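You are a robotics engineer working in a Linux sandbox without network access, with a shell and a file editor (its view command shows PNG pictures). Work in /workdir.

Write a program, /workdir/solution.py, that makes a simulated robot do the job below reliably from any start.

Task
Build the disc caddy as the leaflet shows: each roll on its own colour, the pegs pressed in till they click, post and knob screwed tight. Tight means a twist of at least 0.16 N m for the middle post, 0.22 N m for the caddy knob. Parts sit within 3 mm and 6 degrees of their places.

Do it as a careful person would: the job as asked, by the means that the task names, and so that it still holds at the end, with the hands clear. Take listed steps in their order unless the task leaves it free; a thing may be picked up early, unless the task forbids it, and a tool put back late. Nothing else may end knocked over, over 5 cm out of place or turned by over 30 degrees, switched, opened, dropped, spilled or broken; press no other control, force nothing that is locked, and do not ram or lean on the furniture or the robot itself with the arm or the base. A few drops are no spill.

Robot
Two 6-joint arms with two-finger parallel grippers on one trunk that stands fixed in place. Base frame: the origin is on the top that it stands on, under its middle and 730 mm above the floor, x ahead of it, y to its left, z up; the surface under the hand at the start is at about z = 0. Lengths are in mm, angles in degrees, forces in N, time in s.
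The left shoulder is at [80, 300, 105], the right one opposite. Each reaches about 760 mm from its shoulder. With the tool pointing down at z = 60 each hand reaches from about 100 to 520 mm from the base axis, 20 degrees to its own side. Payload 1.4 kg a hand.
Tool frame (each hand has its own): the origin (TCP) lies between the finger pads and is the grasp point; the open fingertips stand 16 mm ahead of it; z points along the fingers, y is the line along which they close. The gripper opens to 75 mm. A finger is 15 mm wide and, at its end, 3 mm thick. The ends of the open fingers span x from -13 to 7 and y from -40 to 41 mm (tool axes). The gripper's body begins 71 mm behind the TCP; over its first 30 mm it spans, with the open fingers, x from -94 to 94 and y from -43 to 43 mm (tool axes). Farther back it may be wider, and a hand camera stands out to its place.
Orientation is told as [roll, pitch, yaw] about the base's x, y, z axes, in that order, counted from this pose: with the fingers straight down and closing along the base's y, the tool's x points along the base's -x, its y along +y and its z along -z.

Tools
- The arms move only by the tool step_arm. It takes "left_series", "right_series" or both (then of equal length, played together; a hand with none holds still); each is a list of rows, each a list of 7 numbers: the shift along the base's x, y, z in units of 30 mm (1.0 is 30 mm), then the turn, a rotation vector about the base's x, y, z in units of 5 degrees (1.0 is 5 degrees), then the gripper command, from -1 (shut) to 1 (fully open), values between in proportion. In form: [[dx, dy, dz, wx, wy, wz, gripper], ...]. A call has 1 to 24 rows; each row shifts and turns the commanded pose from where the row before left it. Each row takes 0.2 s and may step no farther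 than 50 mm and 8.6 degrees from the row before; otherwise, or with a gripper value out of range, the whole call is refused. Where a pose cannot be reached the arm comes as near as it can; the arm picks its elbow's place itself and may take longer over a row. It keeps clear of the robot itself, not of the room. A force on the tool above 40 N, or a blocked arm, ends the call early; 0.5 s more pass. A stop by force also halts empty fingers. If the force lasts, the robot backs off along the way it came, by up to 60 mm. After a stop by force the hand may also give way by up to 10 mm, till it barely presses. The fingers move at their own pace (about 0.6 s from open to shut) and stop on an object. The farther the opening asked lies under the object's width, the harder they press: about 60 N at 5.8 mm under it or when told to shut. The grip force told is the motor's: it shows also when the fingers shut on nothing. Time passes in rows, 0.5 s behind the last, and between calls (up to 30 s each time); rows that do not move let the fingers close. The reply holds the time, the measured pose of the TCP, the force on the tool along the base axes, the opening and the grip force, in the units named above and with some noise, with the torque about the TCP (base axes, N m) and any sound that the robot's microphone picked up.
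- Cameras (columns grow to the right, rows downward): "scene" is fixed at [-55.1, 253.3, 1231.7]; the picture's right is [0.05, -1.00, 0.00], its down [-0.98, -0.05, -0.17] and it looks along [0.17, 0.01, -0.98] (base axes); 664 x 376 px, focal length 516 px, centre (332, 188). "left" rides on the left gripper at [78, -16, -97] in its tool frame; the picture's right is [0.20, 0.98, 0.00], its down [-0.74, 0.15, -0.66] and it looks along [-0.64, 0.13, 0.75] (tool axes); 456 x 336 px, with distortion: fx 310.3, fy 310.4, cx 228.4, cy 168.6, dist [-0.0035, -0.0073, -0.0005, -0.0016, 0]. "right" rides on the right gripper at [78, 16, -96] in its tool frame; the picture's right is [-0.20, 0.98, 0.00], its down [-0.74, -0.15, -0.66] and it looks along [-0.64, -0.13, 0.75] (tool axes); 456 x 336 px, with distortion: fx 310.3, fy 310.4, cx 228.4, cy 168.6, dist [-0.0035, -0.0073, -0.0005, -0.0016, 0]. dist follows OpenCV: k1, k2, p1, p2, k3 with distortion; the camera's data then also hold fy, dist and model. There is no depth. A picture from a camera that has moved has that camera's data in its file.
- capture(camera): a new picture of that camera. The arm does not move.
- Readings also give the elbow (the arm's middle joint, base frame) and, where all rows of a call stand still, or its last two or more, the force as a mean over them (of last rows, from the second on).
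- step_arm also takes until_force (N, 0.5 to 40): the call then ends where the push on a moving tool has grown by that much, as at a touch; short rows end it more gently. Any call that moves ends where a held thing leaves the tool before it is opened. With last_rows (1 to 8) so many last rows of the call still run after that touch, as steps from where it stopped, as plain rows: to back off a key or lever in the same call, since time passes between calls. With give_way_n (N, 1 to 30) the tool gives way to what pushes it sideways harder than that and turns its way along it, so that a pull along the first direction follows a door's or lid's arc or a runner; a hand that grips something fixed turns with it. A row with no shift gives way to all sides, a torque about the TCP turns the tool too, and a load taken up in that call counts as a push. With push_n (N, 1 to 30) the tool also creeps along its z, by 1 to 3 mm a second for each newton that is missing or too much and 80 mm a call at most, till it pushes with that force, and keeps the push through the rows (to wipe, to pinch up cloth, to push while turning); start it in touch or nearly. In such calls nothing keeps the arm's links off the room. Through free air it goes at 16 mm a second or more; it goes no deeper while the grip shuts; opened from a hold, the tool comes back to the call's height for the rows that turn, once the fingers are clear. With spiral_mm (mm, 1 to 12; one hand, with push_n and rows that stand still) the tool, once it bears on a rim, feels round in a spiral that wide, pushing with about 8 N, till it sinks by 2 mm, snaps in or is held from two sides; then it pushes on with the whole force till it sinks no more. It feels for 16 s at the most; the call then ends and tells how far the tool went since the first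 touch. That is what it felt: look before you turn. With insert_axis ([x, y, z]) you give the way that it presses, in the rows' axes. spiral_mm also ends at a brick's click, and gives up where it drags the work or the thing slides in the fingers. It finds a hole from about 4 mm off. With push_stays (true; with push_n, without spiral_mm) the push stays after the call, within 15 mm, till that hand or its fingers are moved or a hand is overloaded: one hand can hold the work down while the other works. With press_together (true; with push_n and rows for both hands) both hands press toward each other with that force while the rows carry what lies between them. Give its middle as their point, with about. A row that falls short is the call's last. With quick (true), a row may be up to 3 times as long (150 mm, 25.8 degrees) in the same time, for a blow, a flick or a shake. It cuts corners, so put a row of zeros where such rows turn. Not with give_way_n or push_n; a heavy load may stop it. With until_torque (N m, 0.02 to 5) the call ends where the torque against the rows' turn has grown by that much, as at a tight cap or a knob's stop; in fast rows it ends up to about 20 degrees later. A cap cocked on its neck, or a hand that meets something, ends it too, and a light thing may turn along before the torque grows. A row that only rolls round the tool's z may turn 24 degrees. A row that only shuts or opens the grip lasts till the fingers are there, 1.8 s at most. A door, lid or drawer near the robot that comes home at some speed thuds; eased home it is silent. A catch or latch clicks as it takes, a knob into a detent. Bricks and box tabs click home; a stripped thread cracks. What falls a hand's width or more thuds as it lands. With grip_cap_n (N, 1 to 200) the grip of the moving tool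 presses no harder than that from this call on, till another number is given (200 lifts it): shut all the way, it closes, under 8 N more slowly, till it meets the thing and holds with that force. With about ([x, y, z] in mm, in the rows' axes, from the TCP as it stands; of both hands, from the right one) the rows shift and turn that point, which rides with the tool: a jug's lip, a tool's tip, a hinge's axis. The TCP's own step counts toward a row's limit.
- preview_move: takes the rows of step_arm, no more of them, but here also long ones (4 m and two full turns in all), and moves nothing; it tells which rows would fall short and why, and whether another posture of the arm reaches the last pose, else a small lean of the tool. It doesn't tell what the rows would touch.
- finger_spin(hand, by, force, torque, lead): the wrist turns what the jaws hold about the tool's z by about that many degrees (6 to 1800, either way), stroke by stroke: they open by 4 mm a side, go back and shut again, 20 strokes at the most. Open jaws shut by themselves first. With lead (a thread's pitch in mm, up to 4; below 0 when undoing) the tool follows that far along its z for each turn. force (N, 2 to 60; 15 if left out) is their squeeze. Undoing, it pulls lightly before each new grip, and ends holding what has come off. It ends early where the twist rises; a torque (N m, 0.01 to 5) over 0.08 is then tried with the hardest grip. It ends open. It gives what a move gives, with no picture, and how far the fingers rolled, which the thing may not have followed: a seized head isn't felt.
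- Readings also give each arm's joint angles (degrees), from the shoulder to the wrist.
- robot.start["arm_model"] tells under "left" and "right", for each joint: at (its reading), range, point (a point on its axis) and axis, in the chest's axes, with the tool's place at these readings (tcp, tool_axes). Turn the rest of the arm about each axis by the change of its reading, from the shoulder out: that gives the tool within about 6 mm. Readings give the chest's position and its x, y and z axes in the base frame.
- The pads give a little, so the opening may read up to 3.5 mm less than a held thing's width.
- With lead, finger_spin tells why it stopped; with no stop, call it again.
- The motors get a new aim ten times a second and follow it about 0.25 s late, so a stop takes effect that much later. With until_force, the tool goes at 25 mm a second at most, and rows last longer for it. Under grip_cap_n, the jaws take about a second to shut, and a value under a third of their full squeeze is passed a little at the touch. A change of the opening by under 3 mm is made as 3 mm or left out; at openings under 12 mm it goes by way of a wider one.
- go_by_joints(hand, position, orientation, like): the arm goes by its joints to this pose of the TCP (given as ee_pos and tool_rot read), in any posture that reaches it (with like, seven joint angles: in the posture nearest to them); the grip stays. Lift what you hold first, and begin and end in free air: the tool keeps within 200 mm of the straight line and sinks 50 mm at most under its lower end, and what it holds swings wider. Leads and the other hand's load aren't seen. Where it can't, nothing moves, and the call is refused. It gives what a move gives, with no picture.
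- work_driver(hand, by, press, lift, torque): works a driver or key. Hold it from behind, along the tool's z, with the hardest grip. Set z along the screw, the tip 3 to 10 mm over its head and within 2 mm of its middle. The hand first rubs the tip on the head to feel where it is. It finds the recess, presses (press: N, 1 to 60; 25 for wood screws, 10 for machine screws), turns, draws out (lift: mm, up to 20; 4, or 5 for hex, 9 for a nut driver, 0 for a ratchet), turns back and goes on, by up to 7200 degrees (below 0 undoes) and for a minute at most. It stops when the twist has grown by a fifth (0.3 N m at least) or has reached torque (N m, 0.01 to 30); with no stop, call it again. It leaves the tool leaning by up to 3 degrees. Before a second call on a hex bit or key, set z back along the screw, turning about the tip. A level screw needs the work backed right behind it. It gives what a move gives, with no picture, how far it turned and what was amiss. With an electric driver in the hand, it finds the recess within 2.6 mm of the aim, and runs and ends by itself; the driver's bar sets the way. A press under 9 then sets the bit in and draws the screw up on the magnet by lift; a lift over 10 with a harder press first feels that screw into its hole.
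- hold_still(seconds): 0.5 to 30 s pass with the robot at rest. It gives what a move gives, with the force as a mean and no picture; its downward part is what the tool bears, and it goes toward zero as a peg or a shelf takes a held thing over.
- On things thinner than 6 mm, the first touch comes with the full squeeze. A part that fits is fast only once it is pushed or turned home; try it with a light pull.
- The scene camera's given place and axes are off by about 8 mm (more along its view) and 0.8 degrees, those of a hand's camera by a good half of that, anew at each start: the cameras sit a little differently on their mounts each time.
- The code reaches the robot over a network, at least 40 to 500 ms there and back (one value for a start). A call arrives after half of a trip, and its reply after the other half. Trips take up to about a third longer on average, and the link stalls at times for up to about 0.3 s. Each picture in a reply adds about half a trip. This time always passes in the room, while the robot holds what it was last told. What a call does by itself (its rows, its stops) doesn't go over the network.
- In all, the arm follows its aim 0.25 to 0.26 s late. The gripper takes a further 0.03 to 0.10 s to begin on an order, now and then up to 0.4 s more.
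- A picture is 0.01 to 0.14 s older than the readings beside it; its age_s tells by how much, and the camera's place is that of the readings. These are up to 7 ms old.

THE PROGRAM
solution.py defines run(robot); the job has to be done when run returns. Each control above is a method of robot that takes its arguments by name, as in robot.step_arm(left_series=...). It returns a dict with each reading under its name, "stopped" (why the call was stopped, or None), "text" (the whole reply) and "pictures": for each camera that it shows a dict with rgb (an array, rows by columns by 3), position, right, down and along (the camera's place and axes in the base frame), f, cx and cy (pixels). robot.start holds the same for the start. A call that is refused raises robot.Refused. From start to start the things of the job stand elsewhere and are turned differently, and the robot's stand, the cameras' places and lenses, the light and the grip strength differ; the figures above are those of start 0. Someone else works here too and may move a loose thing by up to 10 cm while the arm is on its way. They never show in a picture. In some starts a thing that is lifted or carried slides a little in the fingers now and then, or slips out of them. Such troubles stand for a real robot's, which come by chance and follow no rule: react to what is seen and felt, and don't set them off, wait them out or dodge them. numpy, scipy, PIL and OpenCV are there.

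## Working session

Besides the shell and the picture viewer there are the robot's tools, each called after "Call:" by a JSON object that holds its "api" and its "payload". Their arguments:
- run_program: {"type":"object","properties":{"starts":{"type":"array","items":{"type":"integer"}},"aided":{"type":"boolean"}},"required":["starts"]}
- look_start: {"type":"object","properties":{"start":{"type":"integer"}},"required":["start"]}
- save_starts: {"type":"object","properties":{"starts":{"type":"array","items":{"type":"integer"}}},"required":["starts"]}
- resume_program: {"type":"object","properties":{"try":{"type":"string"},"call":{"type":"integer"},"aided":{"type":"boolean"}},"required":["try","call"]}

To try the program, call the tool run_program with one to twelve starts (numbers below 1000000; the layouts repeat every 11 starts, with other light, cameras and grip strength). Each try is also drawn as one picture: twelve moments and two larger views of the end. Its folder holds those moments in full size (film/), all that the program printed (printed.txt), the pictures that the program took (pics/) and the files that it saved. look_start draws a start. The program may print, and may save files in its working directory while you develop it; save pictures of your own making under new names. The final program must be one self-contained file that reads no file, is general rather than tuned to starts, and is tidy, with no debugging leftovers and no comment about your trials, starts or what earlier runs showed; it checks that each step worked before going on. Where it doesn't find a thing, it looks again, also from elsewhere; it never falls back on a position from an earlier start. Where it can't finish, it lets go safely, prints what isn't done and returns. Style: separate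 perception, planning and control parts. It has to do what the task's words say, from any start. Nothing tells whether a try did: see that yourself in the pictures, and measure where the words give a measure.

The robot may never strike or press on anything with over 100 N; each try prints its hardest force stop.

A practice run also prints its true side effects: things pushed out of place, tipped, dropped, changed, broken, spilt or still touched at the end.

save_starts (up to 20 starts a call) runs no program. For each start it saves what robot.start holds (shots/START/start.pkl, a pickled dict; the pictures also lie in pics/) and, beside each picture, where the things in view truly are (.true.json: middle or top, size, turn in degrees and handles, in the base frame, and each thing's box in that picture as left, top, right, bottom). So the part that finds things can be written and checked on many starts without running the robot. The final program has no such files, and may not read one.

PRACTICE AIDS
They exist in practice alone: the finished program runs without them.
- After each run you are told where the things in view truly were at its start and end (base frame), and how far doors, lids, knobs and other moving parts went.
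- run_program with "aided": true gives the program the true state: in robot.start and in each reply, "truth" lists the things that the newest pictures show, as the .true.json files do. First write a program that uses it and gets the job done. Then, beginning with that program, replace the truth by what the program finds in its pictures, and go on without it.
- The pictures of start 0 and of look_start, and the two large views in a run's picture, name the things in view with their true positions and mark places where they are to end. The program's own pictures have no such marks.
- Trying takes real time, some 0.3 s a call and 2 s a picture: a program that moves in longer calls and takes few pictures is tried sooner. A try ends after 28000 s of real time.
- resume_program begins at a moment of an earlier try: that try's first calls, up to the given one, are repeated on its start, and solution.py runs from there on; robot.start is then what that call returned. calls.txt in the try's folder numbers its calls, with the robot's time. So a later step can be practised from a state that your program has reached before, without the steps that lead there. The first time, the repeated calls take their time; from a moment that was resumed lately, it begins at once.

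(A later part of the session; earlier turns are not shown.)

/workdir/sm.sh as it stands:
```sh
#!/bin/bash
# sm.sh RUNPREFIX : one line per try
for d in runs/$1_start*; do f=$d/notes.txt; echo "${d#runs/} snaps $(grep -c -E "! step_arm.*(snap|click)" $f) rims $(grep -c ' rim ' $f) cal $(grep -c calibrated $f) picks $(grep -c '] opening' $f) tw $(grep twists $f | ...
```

```bash
cd /workdir && ls && ls runs/060_start96 && cat runs/060_start96/notes.txt | cut -c1-260 | head -150
```

```text
__pycache__
bak
bk.sh
dev.py
devba.py
devlog.py
devpeaks.txt
e1.py
e2.py
e3.py
e4.py
ed.py
explib.py
f_drop.py
f_look.py
f_pegs.py
f_rod.py
f_stop.py
fake.py
final.sh
m1.py
m2.py
m3.py
m4.py
mk.sh
mont.py
nt.sh
old
p_self.py
pics
pk.sh
runs
shots
show.py
sm.sh
solution.py
src
start0
synth.py
t10.py
t11.py
t12.py
t13.py
t14.py
t15.py
t16.py
t17.py
t18.py
t19.py
t20.py
t21.py
t22.py
t23.py
t24.py
t25.py
t26.py
t27.py
t28.py
t29.py
t30.py
t31.py
t32.py
t33.py
t34.py
t35.py
t36.py
t37.py
t38.py
t4.py
t40.py
t41.py
t42.py
t43.py
t44.py
t45.py
t46.py
t47.py
t48.py
t49.py
t5.py
t50.py
t51.py
t52.py
t53.py
t54.py
t55.py
t56.py
t57.py
t58.py
t6.py
t60.py
t61.py
t62.py
t63.py
t64.py
t65.py
t66.py
t67.py
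t68.py
t69.py
t7.py
t70.py
t71.py
t72.py
t73.py
t74.py
t75.py
t76.py
t77.py
t8.py
t80.py
t81.py
t82.py
t83.py
t84.py
t85.py
t86.py
t87.py
t9.py
tmp
x1.py
x2.py
x3.py
calls.txt
film
film.png
log.pkl
notes.txt
pics
printed.txt
solution.py
[28 p10 t61] base [285. 145.   0.] 0.7155416491495027
[54 p18 t103] calibrated left 8 [ 0.12 -0.45 -0.6   0.99  2.34  2.3   0.09  0.07  0.21  0.    0.1   0.3 ] [281.86 156.28   0.15] [0.58 1.05 0.94 1.44 1.17 0.64 2.98 1.26]
[54 p18 t103] search green roll [(162.0, -105.0, 0.0, 0.69), (145.0, -78.0, 0.0, 0.17)]
[54 p18 t103] search blue roll [(370.0, -10.0, 0.0, 0.75), (340.0, -15.0, 0.0, 0.16)]
[54 p18 t103] search pink roll [(298.0, -95.0, 0.0, 0.63), (265.0, -70.0, 0.0, 0.22)]
[54 p18 t103] search white roll [(105.0, 80.0, 0.0, 0.81), (500.0, 132.0, 0.0, 0.23)]
[54 p18 t103] search yellow roll [(268.0, -15.0, 0.0, 0.81), (265.0, 15.0, 0.0, 0.28)]
[54 p18 t103] search post [(322.0, -195.0, 0.0, 0.44), (345.0, -218.0, 0.0, 0.32)]
[54 p18 t103] search lid [(415.0, 448.0, 0.0, 0.75), (462.0, 555.0, 0.0, 0.28)]
[54 p18 t103] search collar [(388.0, -75.0, 0.0, 0.26), (332.0, -210.0, 0.0, 0.16)]
[54 p18 t103] search knob [(265.0, -208.0, 0.0, 0.54), (352.0, -260.0, 0.0, 0.37)]
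[54 p18 t103] rack [193.75 446.25   0.  ] 114.00000000000001 0.49348074197769165
[54 p18 t103] walls 656.0 -1975.0
[54 p18 t103] ===== post
[54 p18 t103] grip post 32 37
[58 p19 t130] locate post [-2.86  5.31 -1.25] 0.93 128 0.72
[62 p20 t134] locate post [-1.66 -0.74 -2.54] 1.0 67 0.0
[64 p21 t139] locate post [ 0.03 -0.35  1.59] 0.8 187 0.51
[64 p21 t139] grasp miss 2.7635015903800952 [-0.12  0.09  0.23]
[64 p21 t139]   settle [-0.76  1.76  1.99] 0.27
[65 p21 t141]   settle [ 0.4  -1.1   1.16] 0.17
[66 p21 t142]   settle [ 0.3  -1.1   1.46] 0.16
[67 p21 t143]   settle [-0.65  1.93 -6.38] 0.64
[68 p21 t144] opening 26.9 49.9 held [45.12  0.41 78.28]
[69 p21 t145] first stroke 57.06459332396191 -122.9354066760381
[69 p21 t145] bring post 1 twist 60
[73 p22 t153] held post [ 0.52  0.24  1.12 -0.11  0.27  0.01] 0.71 138 [ 3.58  0.19  4.69  0.13  1.87 -0.01] 0.87 164
[73 p22 t153] base [ 1.23  0.9   0.2   0.01 -0.02  0.36] 0.76 31
[73 p22 t153] TROUBLE the base is not where it was
[88 p26 t178] base again [ 0.07 -0.56  0.48 -0.18 -0.01 -0.01] 0.8260869565217391 361
[88 p26 t178] first stroke 56.9718896661474 -123.0281103338526
[88 p26 t178] bring post 1 twist 60
[92 p27 t187] held post [ 0.38 -0.11  0.53  0.11  0.16 -0.01] 0.73 141 [ 2.97 -0.15  3.66  0.3   1.46 -0.02] 0.88 166
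[92 p27 t187] base [ 1.06  1.7   0.3   0.02 -0.02  0.21] 0.72 33
[92 p27 t187] TROUBLE the base is not where it was
[107 p31 t212] base again [-0.55 -0.29  0.46 -0.13 -0.01 -0.2 ] 0.8114942528735632 353
[107 p31 t212] first stroke 56.854748328598326 -123.14525167140167
[107 p31 t212] bring post 1 twist 60
[111 p32 t221] held post [-0.05 -0.09 -0.15  0.08  0.11 -0.01] 0.7 136 [ 2.32 -0.08  3.33  0.22  1.13 -0.02] 0.87 163
[111 p32 t221] base [ 1.11  1.99  0.29  0.01 -0.01  0.41] 0.76 29
[111 p32 t221] TROUBLE the base is not where it was
[126 p36 t246] base again [-0.06  0.51  0.13 -0.1   0.06  0.17] 0.8292134831460675 369
[126 p36 t246] first stroke 56.9415278884354 -123.0584721115646
[126 p36 t246] bring post 1 twist 60
[130 p37 t255] held post [-0.16 -0.04 -0.17  0.05  0.08 -0.  ] 0.69 134 [ 2.41 -0.04  3.47  0.18  1.   -0.01] 0.88 165
[130 p37 t255] base [ 1.53  1.36  0.29  0.02 -0.02  0.23] 0.76 28
[130 p37 t255] TROUBLE the base is not where it was
[145 p41 t280] base again [ 0.3   0.06  0.51 -0.08 -0.04 -0.14] 0.8208616780045351 362
[145 p41 t280] first stroke 56.987636942664565 -123.01236305733543
[145 p41 t280] bring post 1 twist 60
[149 p42 t289] held post [-0.16 -0.04 -0.26  0.05  0.1  -0.  ] 0.7 135 [ 2.4  -0.03  3.76  0.16  0.82 -0.01] 0.88 166
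[149 p42 t289] base [ 1.4   1.4   0.22  0.03 -0.03  0.47] 0.75 30
[149 p42 t289] TROUBLE the base is not where it was
[164 p46 t314] base again [ 0.26 -0.33  0.46 -0.08 -0.07  0.03] 0.8295454545454546 365
[164 p46 t314] first stroke 56.95962933414046 -123.04037066585954
[164 p46 t314] bring post 1 twist 60
[168 p47 t323] held post [ 0.01 -0.04  0.02  0.04  0.07 -0.  ] 0.72 140 [ 2.52 -0.02  4.06  0.12  0.64 -0.01] 0.89 167
[168 p47 t323] base [ 1.34  1.82  0.24  0.02 -0.02  0.46] 0.74 31
[168 p47 t323] TROUBLE the base is not where it was
[183 p51 t348] base again [-0.74  0.16  0.26 -0.11  0.08  0.02] 0.8295454545454546 365
[183 p51 t348] first stroke 56.90077407103517 -123.09922592896483
[183 p51 t348] bring post 1 twist 60
[187 p52 t357] held post [ 0.2  -0.03  0.3   0.04  0.07 -0.  ] 0.72 140 [ 2.51 -0.01  4.06  0.1   0.49 -0.01] 0.9 170
[187 p52 t357] base [ 1.98  1.19  0.23 -0.   -0.03  0.4 ] 0.72 31
[187 p52 t357] TROUBLE the base is not where it was
[202 p56 t382] base again [ 0.71 -0.21  0.6  -0.12 -0.05 -0.  ] 0.8192219679633868 358
[202 p56 t382] first stroke 56.946525395709415 -123.05347460429059
[202 p56 t382] bring post 1 twist 60
[206 p57 t391] held post [-0.09 -0.02 -0.07  0.02  0.03 -0.  ] 0.73 141 [ 2.2   0.03  3.86  0.05  0.31 -0.  ] 0.88 166
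[206 p57 t391] base [ 0.99  1.88  0.29  0.02 -0.01  0.36] 0.71 29
[206 p57 t391] TROUBLE the base is not where it was
[206 p57 t391] TROUBLE giving up after too many attempts at one step
[211 p58 t398]   ! preview_move ['every row is in reach']
[212 p58 t398]   ! preview_move ['every row is in reach']
[215 p59 t404] held post [-0.72 -0.   -0.66  0.01 -0.07 -0.  ] 0.74 142 [ 2.28 -0.01  3.96  0.07  0.37 -0.01] 0.87 163
[216 p59 t406]   settle [-0.99 -1.05 -3.04] 0.35
[217 p59 t408]   settle [ 0.26 -0.93  1.4 ] 0.27
[218 p59 t409] down 3 [-0.57 -0.39  6.01] [0.4 0.9 3.9]
[219 p59 t411] down -6 [  2.9  -14.47   5.91] [-0.7  0.7  7.3]
[222 p60 t413] locate post [ 0.7  -2.28  0.37] 0.86 179 0.41
[225 p60 t421] real 404.15393257141113 cpu 38.867560104
```

```bash
cd /workdir && ./sm.sh 060; wc -l src/*; cat dev.py
```

```text
060_start100 snaps 10 rims 0 cal 1 picks 19 tw 0.48 0.44  z 0.21 -0.13 0 
060_start101 snaps 10 rims 1 cal 1 picks 19 tw 0.53   z 0.17 -0.34 0 [282 p49 t441] TROUBLE the white roll is not where it was 
060_start102 snaps 10 rims 0 cal 1 picks 20 tw 0.37 0.62  z 0.53 0.01 0 [330 p59 t460] TROUBLE stopped on the way: stopped in row 5  [795 p134 t982] TROUBLE the knob is not where it was 
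060_start103 snaps 10 rims 8 cal 1 picks 19 tw 0.56 0.47  z 0.1 -0.13 0 
060_start104 snaps 10 rims 8 cal 1 picks 19 tw 0.49 0.49  z 0.73 -0.1 0 
060_start105 snaps 10 rims 2 cal 1 picks 19 tw 0.42 0.53  z -0.04 -0.4 0 
060_start106 snaps 10 rims 0 cal 1 picks 19 tw 0.38 0.43  z 0.07 0.22 0 [703 p118 t1184] TROUBLE the collar is not where it was 
060_start95 snaps 10 rims 4 cal 1 picks 19 tw 0.44 0.53  z -0.29 0.61 0 
060_start96 snaps 0 rims 0 cal 1 picks 1 tw  z   0 [73 p22 t153] TROUBLE the base is not where it was [92 p27 t187] TROUBLE the base is not where it was [111 p32 t221] TROUBLE the base is not where it was [130 p37 t255] TROUBLE the base is not where it was [149 p42 t289] TROUBLE the base is not where it was [168 p47 t323] TROUBLE the base is not where it was [187 p52 t357] TROUBLE the base is not where it was [206 p57 t391] TROUBLE the base is not where it was [206 p57 t391] TROUBLE giving up after too many attempts at  
060_start97 snaps 10 rims 0 cal 2 picks 21 tw  0.46  z 0.46 -0.06 0 
060_start98 snaps 10 rims 0 cal 1 picks 19 tw 0.55 0.49  z 0.4 -0.07 0 [267 p49 t498] TROUBLE the green roll is not where it was 
060_start99 snaps 10 rims 3 cal 1 picks 19 tw 0.49 0.48  z -0.61 -0.11 0 
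    16 src/00_head.py
   239 src/10_geometry.py
   256 src/20_vision.py
    75 src/25_search.py
   181 src/30_models.py
    80 src/33_room.py
   353 src/35_world.py
   358 src/50_planning.py
   192 src/60_control.py
   392 src/70_skills.py
   195 src/80_job.py
  2337 total
import glob, pickle, sys, json
for f in sorted(glob.glob('/workdir/src/*.py')): exec(compile(open(f).read(),f,'exec'))
from mont import montage, bgr
np.set_printoptions(precision=2,suppress=True,linewidth=170)
def draw(view,items,scale=2,crop=None,gain=1):
    im=cv2.resize(np.clip(view.rgb[:,:,::-1]*gain,0,255).astype(np.uint8),None,fx=scale,fy=scale,interpolation=cv2.INTER_CUBIC)
    for k,it in enumerate(items):
        px=it if isinstance(it,np.ndarray) else outline(view,it[0],it[1],spacing=max(1.5,6/scale)).pixels
        for u in px: cv2.circle(im,tuple(np.round((u+.5)*scale-.5).astype(int)),0 if scale<3 else 1,[(0,0,255),(0,255,0),(255,255,0),(255,0,255)][k%4],-1)
    if crop is not None:
        c,w,h=crop; c=(np.array(c)*scale).astype(int); im=cv2.copyMakeBorder(im,h,h,w,w,0)[max(c[1]+h//2,0):,max(c[0]+w//2,0):][:h,:w]
    return im
def load_views(run):
    start,LOG=pickle.load(open(f'/workdir/runs/{run}/log.pkl','rb')); V={}; last=None
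    files=sorted(f for f in glob.glob(f'/workdir/runs/{run}/pics/*.png') if not f.split('/')[-1].startswith('000'))
    files.sort(key=lambda f:int(f.split('/')[-1].split('_')[0])); files=files[len(files)-sum(e['kind']=='capture' for e in LOG):]
    for e in LOG:
        if e['kind']=='capture': last=e
        if e['kind']=='view':
            side=e['side']; m=dict(last['meta'][side]); m['rgb']=cv2.imread(files[last['pic']-1])[:,:,::-1]
            v=View(m,e['mount']); v.hide(c.reshape(8,3) for c in hand_sections(e['opening'],HAND_BOXES[:1])); v.angles=e['angles']; v.pose=e['pose']; v.e=e; v.n=last['n']; v.index=e['pic']; V[e['pic']]=v
    return start,LOG,V
def note(*a): print(*a)
def load_ck(run,name,n=None):
    class U(pickle.Unpickler):
        def persistent_load(s,n): return globals()[n]
    job,extra=U(open(f'/workdir/runs/{run}/ck_{name}.pkl','rb')).load()
    kinds={k.name:k for k in [POST,PEG,LID,COLLAR,KNOB,*ROLLS.values()]}
    for p in job.world.parts: p.kind=kinds[p.kind.name]; p.shape=p.kind.shape
    job.world.base.shape=BASE_SHAPE; job.world.rack.shape=RACK_SHAPE
    return job if not extra else (job,extra)
def peaks(scores, spots, apart, count):
    """The indices of the best spots that lie apart."""
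    scores, found = scores.copy(), []
    while len(found) < count and scores.max() > 0:
        found.append(int(scores.argmax()))
        scores[np.linalg.norm(spots - spots[found[-1]], axis=1) < apart] = 0
    return found
```

```bash
cd /workdir && cat src/00_head.py src/10_geometry.py src/20_vision.py
```

```text
"""Build the disc caddy: post, five rolls, ten pegs, lid, collar, knob."""

import contextlib
import copy
import functools
import itertools
import math
import re
from dataclasses import dataclass, field, replace

import cv2
import numpy as np
from scipy.optimize import least_squares
from scipy.spatial.transform import Rotation


# ======================================================================================
# Geometry and kinematics (mm, degrees; a pose is a 4 x 4 matrix)
# ======================================================================================

UP = np.array([0.0, 0.0, 1.0])
TOOL_DOWN = np.diag([-1.0, 1.0, -1.0])
JOINT_RANGE = np.array([[-148, 173], [-88, 118], [2, 175], [-88, 88], [2, 178], [-118, 118]], float)
UPPER_ARM, FOREARM, WRIST = 264.0, np.array([245.0, 0.0, 60.0]), 74.0
WRIST_TO_TCP = np.array([-44.05, 0.0, -166.3])


def rot_x(angle):
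    c, s = math.cos(math.radians(angle)), math.sin(math.radians(angle))
    return np.array([[1, 0, 0], [0, c, -s], [0, s, c]])


def rot_y(angle):
    c, s = math.cos(math.radians(angle)), math.sin(math.radians(angle))
    return np.array([[c, 0, s], [0, 1, 0], [-s, 0, c]])


def rot_z(angle):
    c, s = math.cos(math.radians(angle)), math.sin(math.radians(angle))
    return np.array([[c, -s, 0], [s, c, 0], [0, 0, 1]])


def turn(rotvec):
    return cv2.Rodrigues(np.radians(np.asarray(rotvec, float)))[0]


def turn_vector(rotation):
    return Rotation.from_matrix(rotation).as_rotvec(degrees=True)


def pose_of(position=(0, 0, 0), rotation=None):
    pose = np.eye(4)
    pose[:3, 3] = position
    if rotation is not None:
        pose[:3, :3] = rotation
    return pose


def inverse(pose):
    return pose_of(-pose[:3, :3].T @ pose[:3, 3], pose[:3, :3].T)


def carry(pose, points):
    return np.asarray(points, float) @ pose[:3, :3].T + pose[:3, 3]


def shifted(pose, shift):
    return pose_of(pose[:3, 3] + shift, pose[:3, :3])


def raised(pose, height):
    return shifted(pose, height * UP)


def nudged(pose, step):
    """The pose shifted by step[:3] and turned about its own origin by step[3:]."""
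    return pose_of(pose[:3, 3] + step[:3], turn(step[3:]) @ pose[:3, :3])


def difference(pose, origin):
    """The step for which nudged(origin, step) is pose."""
    return np.r_[pose[:3, 3] - origin[:3, 3], turn_vector(pose[:3, :3] @ origin[:3, :3].T)]


def swung(pose, centre, rotation):
    """The pose turned about a point."""
    return pose_of(centre + rotation @ (pose[:3, 3] - centre), rotation @ pose[:3, :3])


def length(vector):
    return float(np.linalg.norm(vector))


def spans(points, others):
    """Distances as seen from above."""
    return np.hypot(points[..., 0] - others[..., 0], points[..., 1] - others[..., 1])


def unit(vectors):
    vectors = np.asarray(vectors, float)
    return vectors / np.maximum(np.linalg.norm(vectors, axis=-1, keepdims=True), 1e-9)


def heading(vector):
    return math.degrees(math.atan2(vector[1], vector[0]))


def polar(radius, angle):
    return radius * rot_z(angle)[:, 0]


def frames_along(axes, fronts):
    """Rotations whose z lies along axes and whose x points as nearly as it can along fronts."""
    across = unit(np.cross(axes, fronts))
    return np.stack([np.cross(across, axes), across, np.broadcast_to(axes, across.shape)], -1)


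def tool_pose(position, yaw, pitch=0.0):
    """A tool that closes level, faces along yaw, and whose fingers point ahead by pitch."""
    return pose_of(position, rot_z(yaw) @ rot_y(-pitch) @ TOOL_DOWN)


def yaw_of(tool):
    return heading(tool[:3, 1]) - 90


class Chain:
    """The nominal kinematics of one arm."""

    def __init__(self, side):
        self.sign = 1.0 if side == "left" else -1.0
        self.foot = np.array([60.0, 300.0 * self.sign, 105.0])

    def frames(self, q):
        """The tool pose, a point on each joint's axis, and the axes."""
        s = self.sign
        r1 = rot_z(-s * q[0])
        r4 = r1 @ rot_y(q[1] + q[2] + q[3] - 180)
        r5 = r4 @ rot_x(s * (q[4] - 90))
        r6 = r5 @ rot_z(s * q[5])
        shoulder = self.foot + 20 * r1[:, 0]
        elbow = shoulder + r1 @ rot_y(q[1])[:, 2] * UPPER_ARM
        wrist = elbow + r1 @ rot_y(q[1] + q[2] - 90) @ FOREARM
        hub = wrist - WRIST * r4[:, 2]
        points = np.array([self.foot, shoulder, elbow, wrist, hub, hub])
        axes = np.array([-s * UP, r1[:, 1], r1[:, 1], r1[:, 1], s * r4[:, 0], s * r5[:, 2]])
        return pose_of(hub + r6 @ WRIST_TO_TCP, r6 @ TOOL_DOWN), points, axes

    def forward(self, q):
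        return self.frames(q)[0]

    def inverse(self, pose):
        """The joint angles for a tool pose (limits not checked), or None if it is too far."""
        r6 = pose[:3, :3] @ TOOL_DOWN
        hub = pose[:3, 3] - r6 @ WRIST_TO_TCP - self.foot
        swing = heading(hub)
        m = rot_z(-swing) @ r6
        pitch = math.degrees(math.atan2(m[0, 2], m[2, 2]))
        roll = -math.degrees(math.asin(np.clip(m[1, 2], -1, 1)))
        spin = math.degrees(math.atan2(m[1, 0], m[1, 1]))
        out, _, up = rot_z(-swing) @ hub + WRIST * rot_y(pitch)[:, 2] - [20, 0, 0]
        fore = length(FOREARM)
        cosine = (out ** 2 + up ** 2 - UPPER_ARM ** 2 - fore ** 2) / (2 * UPPER_ARM * fore)
        if abs(cosine) > 1:
            return None
        bend = math.acos(cosine)
        q2 = math.degrees(math.atan2(out, up) - math.atan2(fore * math.sin(bend), UPPER_ARM + fore * cosine))
        q3 = math.degrees(bend + math.atan2(FOREARM[2], FOREARM[0]))
        s = self.sign
        return np.array([-s * swing, q2, q3, pitch + 180 - q2 - q3, 90 + s * roll, s * spin])

    def weight_torques(self, q):
        """Roughly what the arm's own weight asks of each joint, in N m."""
        pose, points, axes = self.frames(q)
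        torques = np.zeros(6)
        masses = [(1.4, (points[1] + points[2]) / 2, 2), (1.0, (points[2] + points[3]) / 2, 3),
                  (0.4, points[3], 3), (0.4, points[4], 4), (0.9, carry(pose, [-30, 0, -95]), 6)]
        for mass, centre, count in masses:
            lever = centre - points[:count]
            torques[:count] += 0.00981 * mass * (axes[:count, 1] * lever[:, 0] - axes[:count, 0] * lever[:, 1])
        return torques


def joint_margin(q):
    """How far the joints are from their ends and the elbow from being stretched, in degrees."""
    if q is None:
        return -90.0
    return float(min((q - JOINT_RANGE[:, 0]).min(), (JOINT_RANGE[:, 1] - q).min(), (q[2] - 30) / 2))


class ArmModel:
    """Where tool and camera truly are at given joint readings: offsets, sag, play and the camera's mount."""

    ERROR_SPREAD = np.r_[np.full(6, 2.5), 0.2, 0.2, 1.0, 1.0, 0.2, 0.5]

    def __init__(self, chain, mount, errors=np.zeros(12), stand=np.eye(4)):
        self.chain, self.mount, self.errors, self.stand = chain, mount, errors, stand
        self.foot = carry(stand, chain.foot)

    def joint_errors(self, q):
        torques = self.chain.weight_torques(q)
        sag, play = self.errors[6:10] * torques[1:5], self.errors[10:] * np.tanh(torques[4:] / 0.04)
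        return self.errors[:6] + np.r_[0, sag, 0] + np.r_[np.zeros(4), play]

    def tool(self, q):
        return self.stand @ self.chain.forward(q + self.joint_errors(q))

    def links(self, q):
        """Where shoulder and elbow are, and the pose of the wrist's motor."""
        _, points, axes = self.chain.frames(q + self.errors[:6])
        ahead, across = self.chain.sign * axes[4], axes[3]
        wrist = pose_of(points[4], np.c_[ahead, across, np.cross(ahead, across)])
        return *carry(self.stand, points[1:3]), self.stand @ wrist

    def camera(self, q):
        return self.tool(q) @ self.mount

    def angles(self, tool):
        """The readings at which the tool truly has this pose, or None."""
        q = self.chain.inverse(inverse(self.stand) @ tool)
        return None if q is None else q - self.joint_errors(q - self.joint_errors(q))

    def margin(self, tool):
        return joint_margin(self.angles(tool))

    def bearing(self, point):
        return heading(point - self.foot)

    def shifted_to(self, seen, known):
        """This model in the frame of another arm, by one thing's pose as each of them has it."""
        return ArmModel(self.chain, self.mount, self.errors, known @ inverse(seen) @ self.stand)

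    def calibrated(self, sightings):
        """The model that best explains (readings, pose of one level thing as the camera saw it) pairs.

        Also gives that thing's pose and each sighting's misfit in units of its expected noise."""
        def model_of(x):
            return ArmModel(self.chain, pose_of(x[12:15], turn(x[15:18])) @ self.mount, x[:12], self.stand)

        def level_pose(x):
            return pose_of(x[18:21], rot_z(x[21]))

        def misfits(x):
            model, pose = model_of(x), level_pose(x)
            return np.array([difference(model.camera(q) @ seen, pose) for q, seen in sightings]) / noise

        noise = np.array([0.7, 0.7, 0.4, 0.14, 0.14, 0.25])
        spread = np.r_[self.ERROR_SPREAD, np.full(3, 0.4), np.full(3, 0.3)]
        first = self.camera(sightings[0][0]) @ sightings[0][1]
        guess = np.r_[self.errors, np.zeros(6), first[:2, 3], 0, heading(first[:3, 0])]
        x = least_squares(lambda x: np.r_[misfits(x).ravel(), x[:18] / spread, x[20] / 0.5],
                          guess, loss="soft_l1", f_scale=1.5, max_nfev=40).x
        return model_of(x), level_pose(x), abs(misfits(x)).max(1)


# ======================================================================================
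# Perception: pictures, and fitting the outlines of known shapes to them
# ======================================================================================

FAINT_EDGE = 4.0
EDGE_BIAS = 0.25
NEAREST = 75.0


def sample(image, pixels):
    """Bilinear look-up of an image at an array of (column, row) pairs."""
    flat = np.asarray(pixels, np.float32).reshape(-1, 2)
    count = len(flat)
    grid = np.pad(flat, ((0, -count % 512 + 512 * (count == 0)), (0, 0))).reshape(-1, 512, 2)
    values = cv2.remap(image, grid, None, cv2.INTER_LINEAR, borderMode=cv2.BORDER_REPLICATE)
    return values.reshape(-1, *image.shape[2:])[:count].reshape(np.shape(pixels)[:-1] + image.shape[2:])


def told_camera_pose(picture):
    u, _, vt = np.linalg.svd(np.array([picture["right"], picture["down"], picture["along"]]).T)
    return pose_of(picture["position"], u @ vt)


class View:
    """A picture with its camera's lens and pose, and a mask of the pixels that the hand hides."""

    def __init__(self, picture, pose=None):
        self.rgb = np.asarray(picture["rgb"], np.float32)
        self.pose = told_camera_pose(picture) if pose is None else pose
        self.focal = np.array([picture["f"], picture.get("fy", picture["f"])], float)
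        self.centre = np.array([picture["cx"], picture["cy"]], float)
        self.distortion = np.asarray(picture.get("dist", np.zeros(5)), float)
        self.hidden = np.zeros(self.rgb.shape[:2], np.uint8)
        self.angles, self.cast = None, np.zeros(3)

    @property
    def eye(self):
        return self.pose[:3, 3]

    def without(self, things):
        """The same picture, with some things masked."""
        view = copy.copy(self)
        view.hidden = self.hidden.copy()
        view.hide(carry(thing.pose, piece.points) for thing in things for piece in thing.shape.pieces)
        return view

    def seen_from(self, pose):
        """The same picture, with another pose of its camera and nothing masked."""
        view = copy.copy(self)
        view.pose, view.hidden = pose, np.zeros_like(self.hidden)
        return view

    def tone_image(self):
        logs = np.log(cv2.GaussianBlur(self.rgb, (0, 0), 0.8) + 6)
        return logs @ np.array([[1 / 3, 1, 0.5], [1 / 3, -1, 0.5], [1 / 3, 0, -1]], np.float32)

    def tones(self, pixels):
        """Log brightness, red over green, and yellow over blue, without the camera's cast."""
        return sample(self.tone_image, pixels) - self.cast

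    def hide(self, solids):
        """Mask convex sets of points, such as the pieces of the hand."""
        mask = np.zeros_like(self.hidden)
        for points in solids:
            pixels = self.project(points[self.local(points)[:, 2] > 5])
            if len(pixels) >= 3:
                cv2.fillConvexPoly(mask, cv2.convexHull(np.round(pixels).astype(np.int32)), 1)
        self.hidden |= cv2.dilate(mask, np.ones((7, 7), np.uint8))

    def local(self, points):
        return (points - self.eye) @ self.pose[:3, :3]

    def project(self, points):
        local = self.local(points)
        depth = np.maximum(local[..., 2], 1.0)
        x, y = np.clip(local[..., 0] / depth, -20, 20), np.clip(local[..., 1] / depth, -20, 20)
        k1, k2, p1, p2, k3 = self.distortion
        r2 = np.minimum(x * x + y * y, 1.5)
        k = 1 + r2 * (k1 + r2 * (k2 + r2 * k3))
        bent = np.stack([x * k + 2 * p1 * x * y + p2 * (r2 + 2 * x * x),
                         y * k + 2 * p2 * x * y + p1 * (r2 + 2 * y * y)], -1)
        return bent * self.focal + self.centre

    def shows(self, pixels, border=3):
        """Which pixels lie in the picture and are not hidden by the hand."""
        rows, columns = self.hidden.shape
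        u, v = pixels[..., 0], pixels[..., 1]
        inside = (u >= border) & (u < columns - border) & (v >= border) & (v < rows - border)
        free = self.hidden[np.clip(v, 0, rows - 1).astype(int), np.clip(u, 0, columns - 1).astype(int)] == 0
        return inside & free

    def pixel_rates(self, points, normals):
        """By how many pixels each point moves along its normal for a millimetre along each axis."""
        local = self.local(points)
        scaled = normals * self.focal / local[:, 2:]
        along = -(scaled * local[:, :2]).sum(1) / local[:, 2]
        return np.c_[scaled, along] @ self.pose[:3, :3].T


def outline(view, shape, pose, others=(), spacing=3.0):
    """The visible points of a shape's outlines: place, pixel, outward normal, expected contrast."""
    found = []
    for piece in shape.pieces:
        world = carry(pose, piece.points)
        ahead = view.local(world)[:, 2] > 8
        if ahead.sum() < 3:
            continue
        own, pixels = piece.points[ahead], view.project(world[ahead])
        ring = cv2.convexHull(pixels.astype(np.float32), returnPoints=False).ravel()
        ring = np.r_[ring, ring[0]]
        edges = np.diff(pixels[ring], axis=0)
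        run = np.r_[0, np.cumsum(np.linalg.norm(edges, axis=1) + 1e-9)]
        count = int(np.clip(run[-1] / spacing, 8, 400))
        stops = (np.arange(count) + 0.5) * run[-1] / count
        k = np.searchsorted(run, stops) - 1
        share = ((stops - run[k]) / (run[k + 1] - run[k]))[:, None]
        points = own[ring[k]] * (1 - share) + own[ring[k + 1]] * share
        keep = (points[:, 2] >= piece.span[0]) & (points[:, 2] <= piece.span[1])
        normals = unit(edges[k][:, ::-1] * [1, -1])
        found.append(np.c_[points, normals, np.tile(piece.contrast, (count, 1))][keep])
    table = np.vstack(found) if found else np.zeros((0, 8))
    points = carry(pose, table[:, :3])
    pixels = view.project(points)
    keep = view.shows(pixels) & (view.local(points)[:, 2] > NEAREST)
    keep[keep] = ~shape.blocks(pose, points[keep], view.eye, -0.4)
    for other in others:
        keep[keep] = ~other.shape.blocks(other.pose, points[keep], view.eye, 1.5)
    return Outline(points[keep], pixels[keep], table[keep, 3:5], table[keep, 5:8])


@dataclass
class Outline:
    points: np.ndarray
    pixels: np.ndarray
    normals: np.ndarray
    contrast: np.ndarray


def edge_strength(steps, contrast):
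    """The size of colour steps along the expected contrast, or in any colour where none is expected."""
    contrast = contrast.reshape(len(contrast), *[1] * (steps.ndim - 2), 3)
    return np.where(contrast.any(-1), (steps * contrast).sum(-1), np.linalg.norm(steps, axis=-1))


def nearest_edges(view, line, reach):
    """For each outline point, the distance in pixels to the picture's edge, and that edge's strength."""
    offsets = np.arange(-reach - 1.5, reach + 1.51, 0.5)
    across = line.pixels[:, None] + line.normals[:, None] * offsets[:, None]
    along = (line.normals[:, ::-1] * [1, -1])[:, None]
    profile = sum(sample(view.rgb, across + k * along) for k in (-1.5, -0.5, 0.5, 1.5)) / 4
    steps = (profile[:, 4:] - profile[:, :-4] + profile[:, 3:-1] - profile[:, 1:-3]) / 2
    strength, offsets = edge_strength(steps, line.contrast), offsets[2:-2]
    before, middle, after = strength[:, :-2], strength[:, 1:-1], strength[:, 2:]
    peaks = np.where((middle >= before) & (middle >= after) & (middle > 0), middle, 0)
    best = np.argmax(peaks * np.exp(-0.7 * (offsets[1:-1] / reach) ** 2), axis=1)
    pick = np.arange(len(best)), best
    bend = np.minimum(before[pick] - 2 * middle[pick] + after[pick], -1e-6)
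    return offsets[1:-1][best] + 0.25 * (before[pick] - after[pick]) / bend, peaks[pick]


@dataclass
class Fit:
    """A fitted pose, and the share and the number of outline points that agree with the picture."""
    pose: np.ndarray
    support: float
    count: int


def best_fit(fits):
    return max(fits, key=lambda fit: fit.count * fit.support)


def fit_pose(view, shape, pose, spread, others=(), reaches=(6, 4, 3, 2, 2), frame=None, start=None):
    """Fit a shape's pose to the picture's edges.

    spread is the doubt about pose, along and about the axes of frame (or the vertical through its origin)."""
    frame = pose_of(pose[:3, 3]) if frame is None else frame
    basis = np.kron(np.eye(2), frame[:3, :3].T)
    basis[:3, 3:] = frame[:3, :3].T @ np.radians(np.cross(np.eye(3), frame[:3, 3] - pose[:3, 3])).T
    prior = np.diag(np.r_[np.zeros(6), EDGE_BIAS ** -2])
    prior[:6, :6] = basis.T @ np.diag(np.asarray(spread, float) ** -2.0) @ basis
    fit = Fit(pose if start is None else start, 0.0, 0)
    for reach in reaches:
        line = outline(view, shape, fit.pose, others)
        if len(line.points) < 8:
            return Fit(pose, 0.0, 0)
        gap, strength = nearest_edges(view, line, reach)
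        rates = view.pixel_rates(line.points, line.normals)
        rates = np.c_[rates, np.radians(np.cross(line.points - fit.pose[:3, 3], rates)), np.ones(len(gap))]
        trust = np.clip((strength - FAINT_EDGE / 2) / (3 * FAINT_EDGE), 0, 1)
        drift, step = np.r_[difference(fit.pose, pose), 0], np.zeros(7)
        for tolerance in (reach / 2, reach / 3, reach / 4, reach / 4):
            weight = trust / (1 + ((gap - rates @ step) / tolerance) ** 2)
            weighted = rates.T * weight
            step = np.linalg.solve(weighted @ rates + prior, weighted @ gap - prior @ drift)
        agrees = (abs(gap - rates @ step) < 1.0) & (strength > FAINT_EDGE)
        fit = Fit(nudged(fit.pose, step[:6]), float(agrees.mean()), int(agrees.sum()))
    return fit


@dataclass
class Piece:
    """A convex set of points whose outline shows as an edge, between the heights of span."""
    points: np.ndarray
    contrast: tuple = (0.0, 0.0, 0.0)
    span: tuple = (-np.inf, np.inf)


def turned_piece(profile, centre=(0, 0), **keywords):
    """A body of revolution from (radius, height) pairs."""
    count = int(12 * math.sqrt(max(radius for radius, _ in profile)))
    angles = np.arange(count) * 2 * np.pi / count
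    rings = [np.c_[centre[0] + r * np.cos(angles), centre[1] + r * np.sin(angles), np.full(count, z)]
             for r, z in profile]
    return Piece(np.vstack(rings), **keywords)


@dataclass
class Shape:
    """Outline pieces, and cylinders (x, y, radius, bottom, top) for the solid: opaque ones and open or clear ones."""
    pieces: list
    cylinders: list = field(default_factory=list)
    see_through: list = field(default_factory=list)

    @property
    def bulk(self):
        return np.array(self.cylinders + self.see_through, float)

    def joined(self, members):
        """This shape with others that are fixed to it, given as (shape, place of its foot)."""
        pieces, cylinders = list(self.pieces), list(self.cylinders)
        for shape, place in members:
            x, y, z = place
            pieces += [Piece(piece.points + place, piece.contrast, np.add(piece.span, z)) for piece in shape.pieces]
            cylinders += [np.add(cylinder, (x, y, 0, z, z)) for cylinder in shape.cylinders]
        return Shape(pieces, cylinders, self.see_through)

    def blocks(self, pose, points, eye, grow):
        """Which points this shape hides from the eye."""
        back = inverse(pose)
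        start = carry(back, points)
        ray = carry(back, eye) - start
        rise = np.where(abs(ray[:, 2]) < 1e-6, 1e-6, ray[:, 2])
        flat = np.maximum((ray[:, :2] ** 2).sum(1), 1e-9)
        hidden = np.zeros(len(points), bool)
        for x, y, radius, bottom, top in self.cylinders:
            ends = (np.array([[bottom + 0.3], [top + min(grow, 0.5)]]) - start[:, 2]) / rise
            first, last = np.maximum(ends.min(0), 0), np.minimum(ends.max(0), 1)
            offset = start[:, :2] - [x, y]
            nearest = np.clip(-(offset * ray[:, :2]).sum(1) / flat, first, last)
            distance = np.linalg.norm(offset + nearest[:, None] * ray[:, :2], axis=1)
            hidden |= (last > first) & (distance < radius + grow)
        return hidden
```

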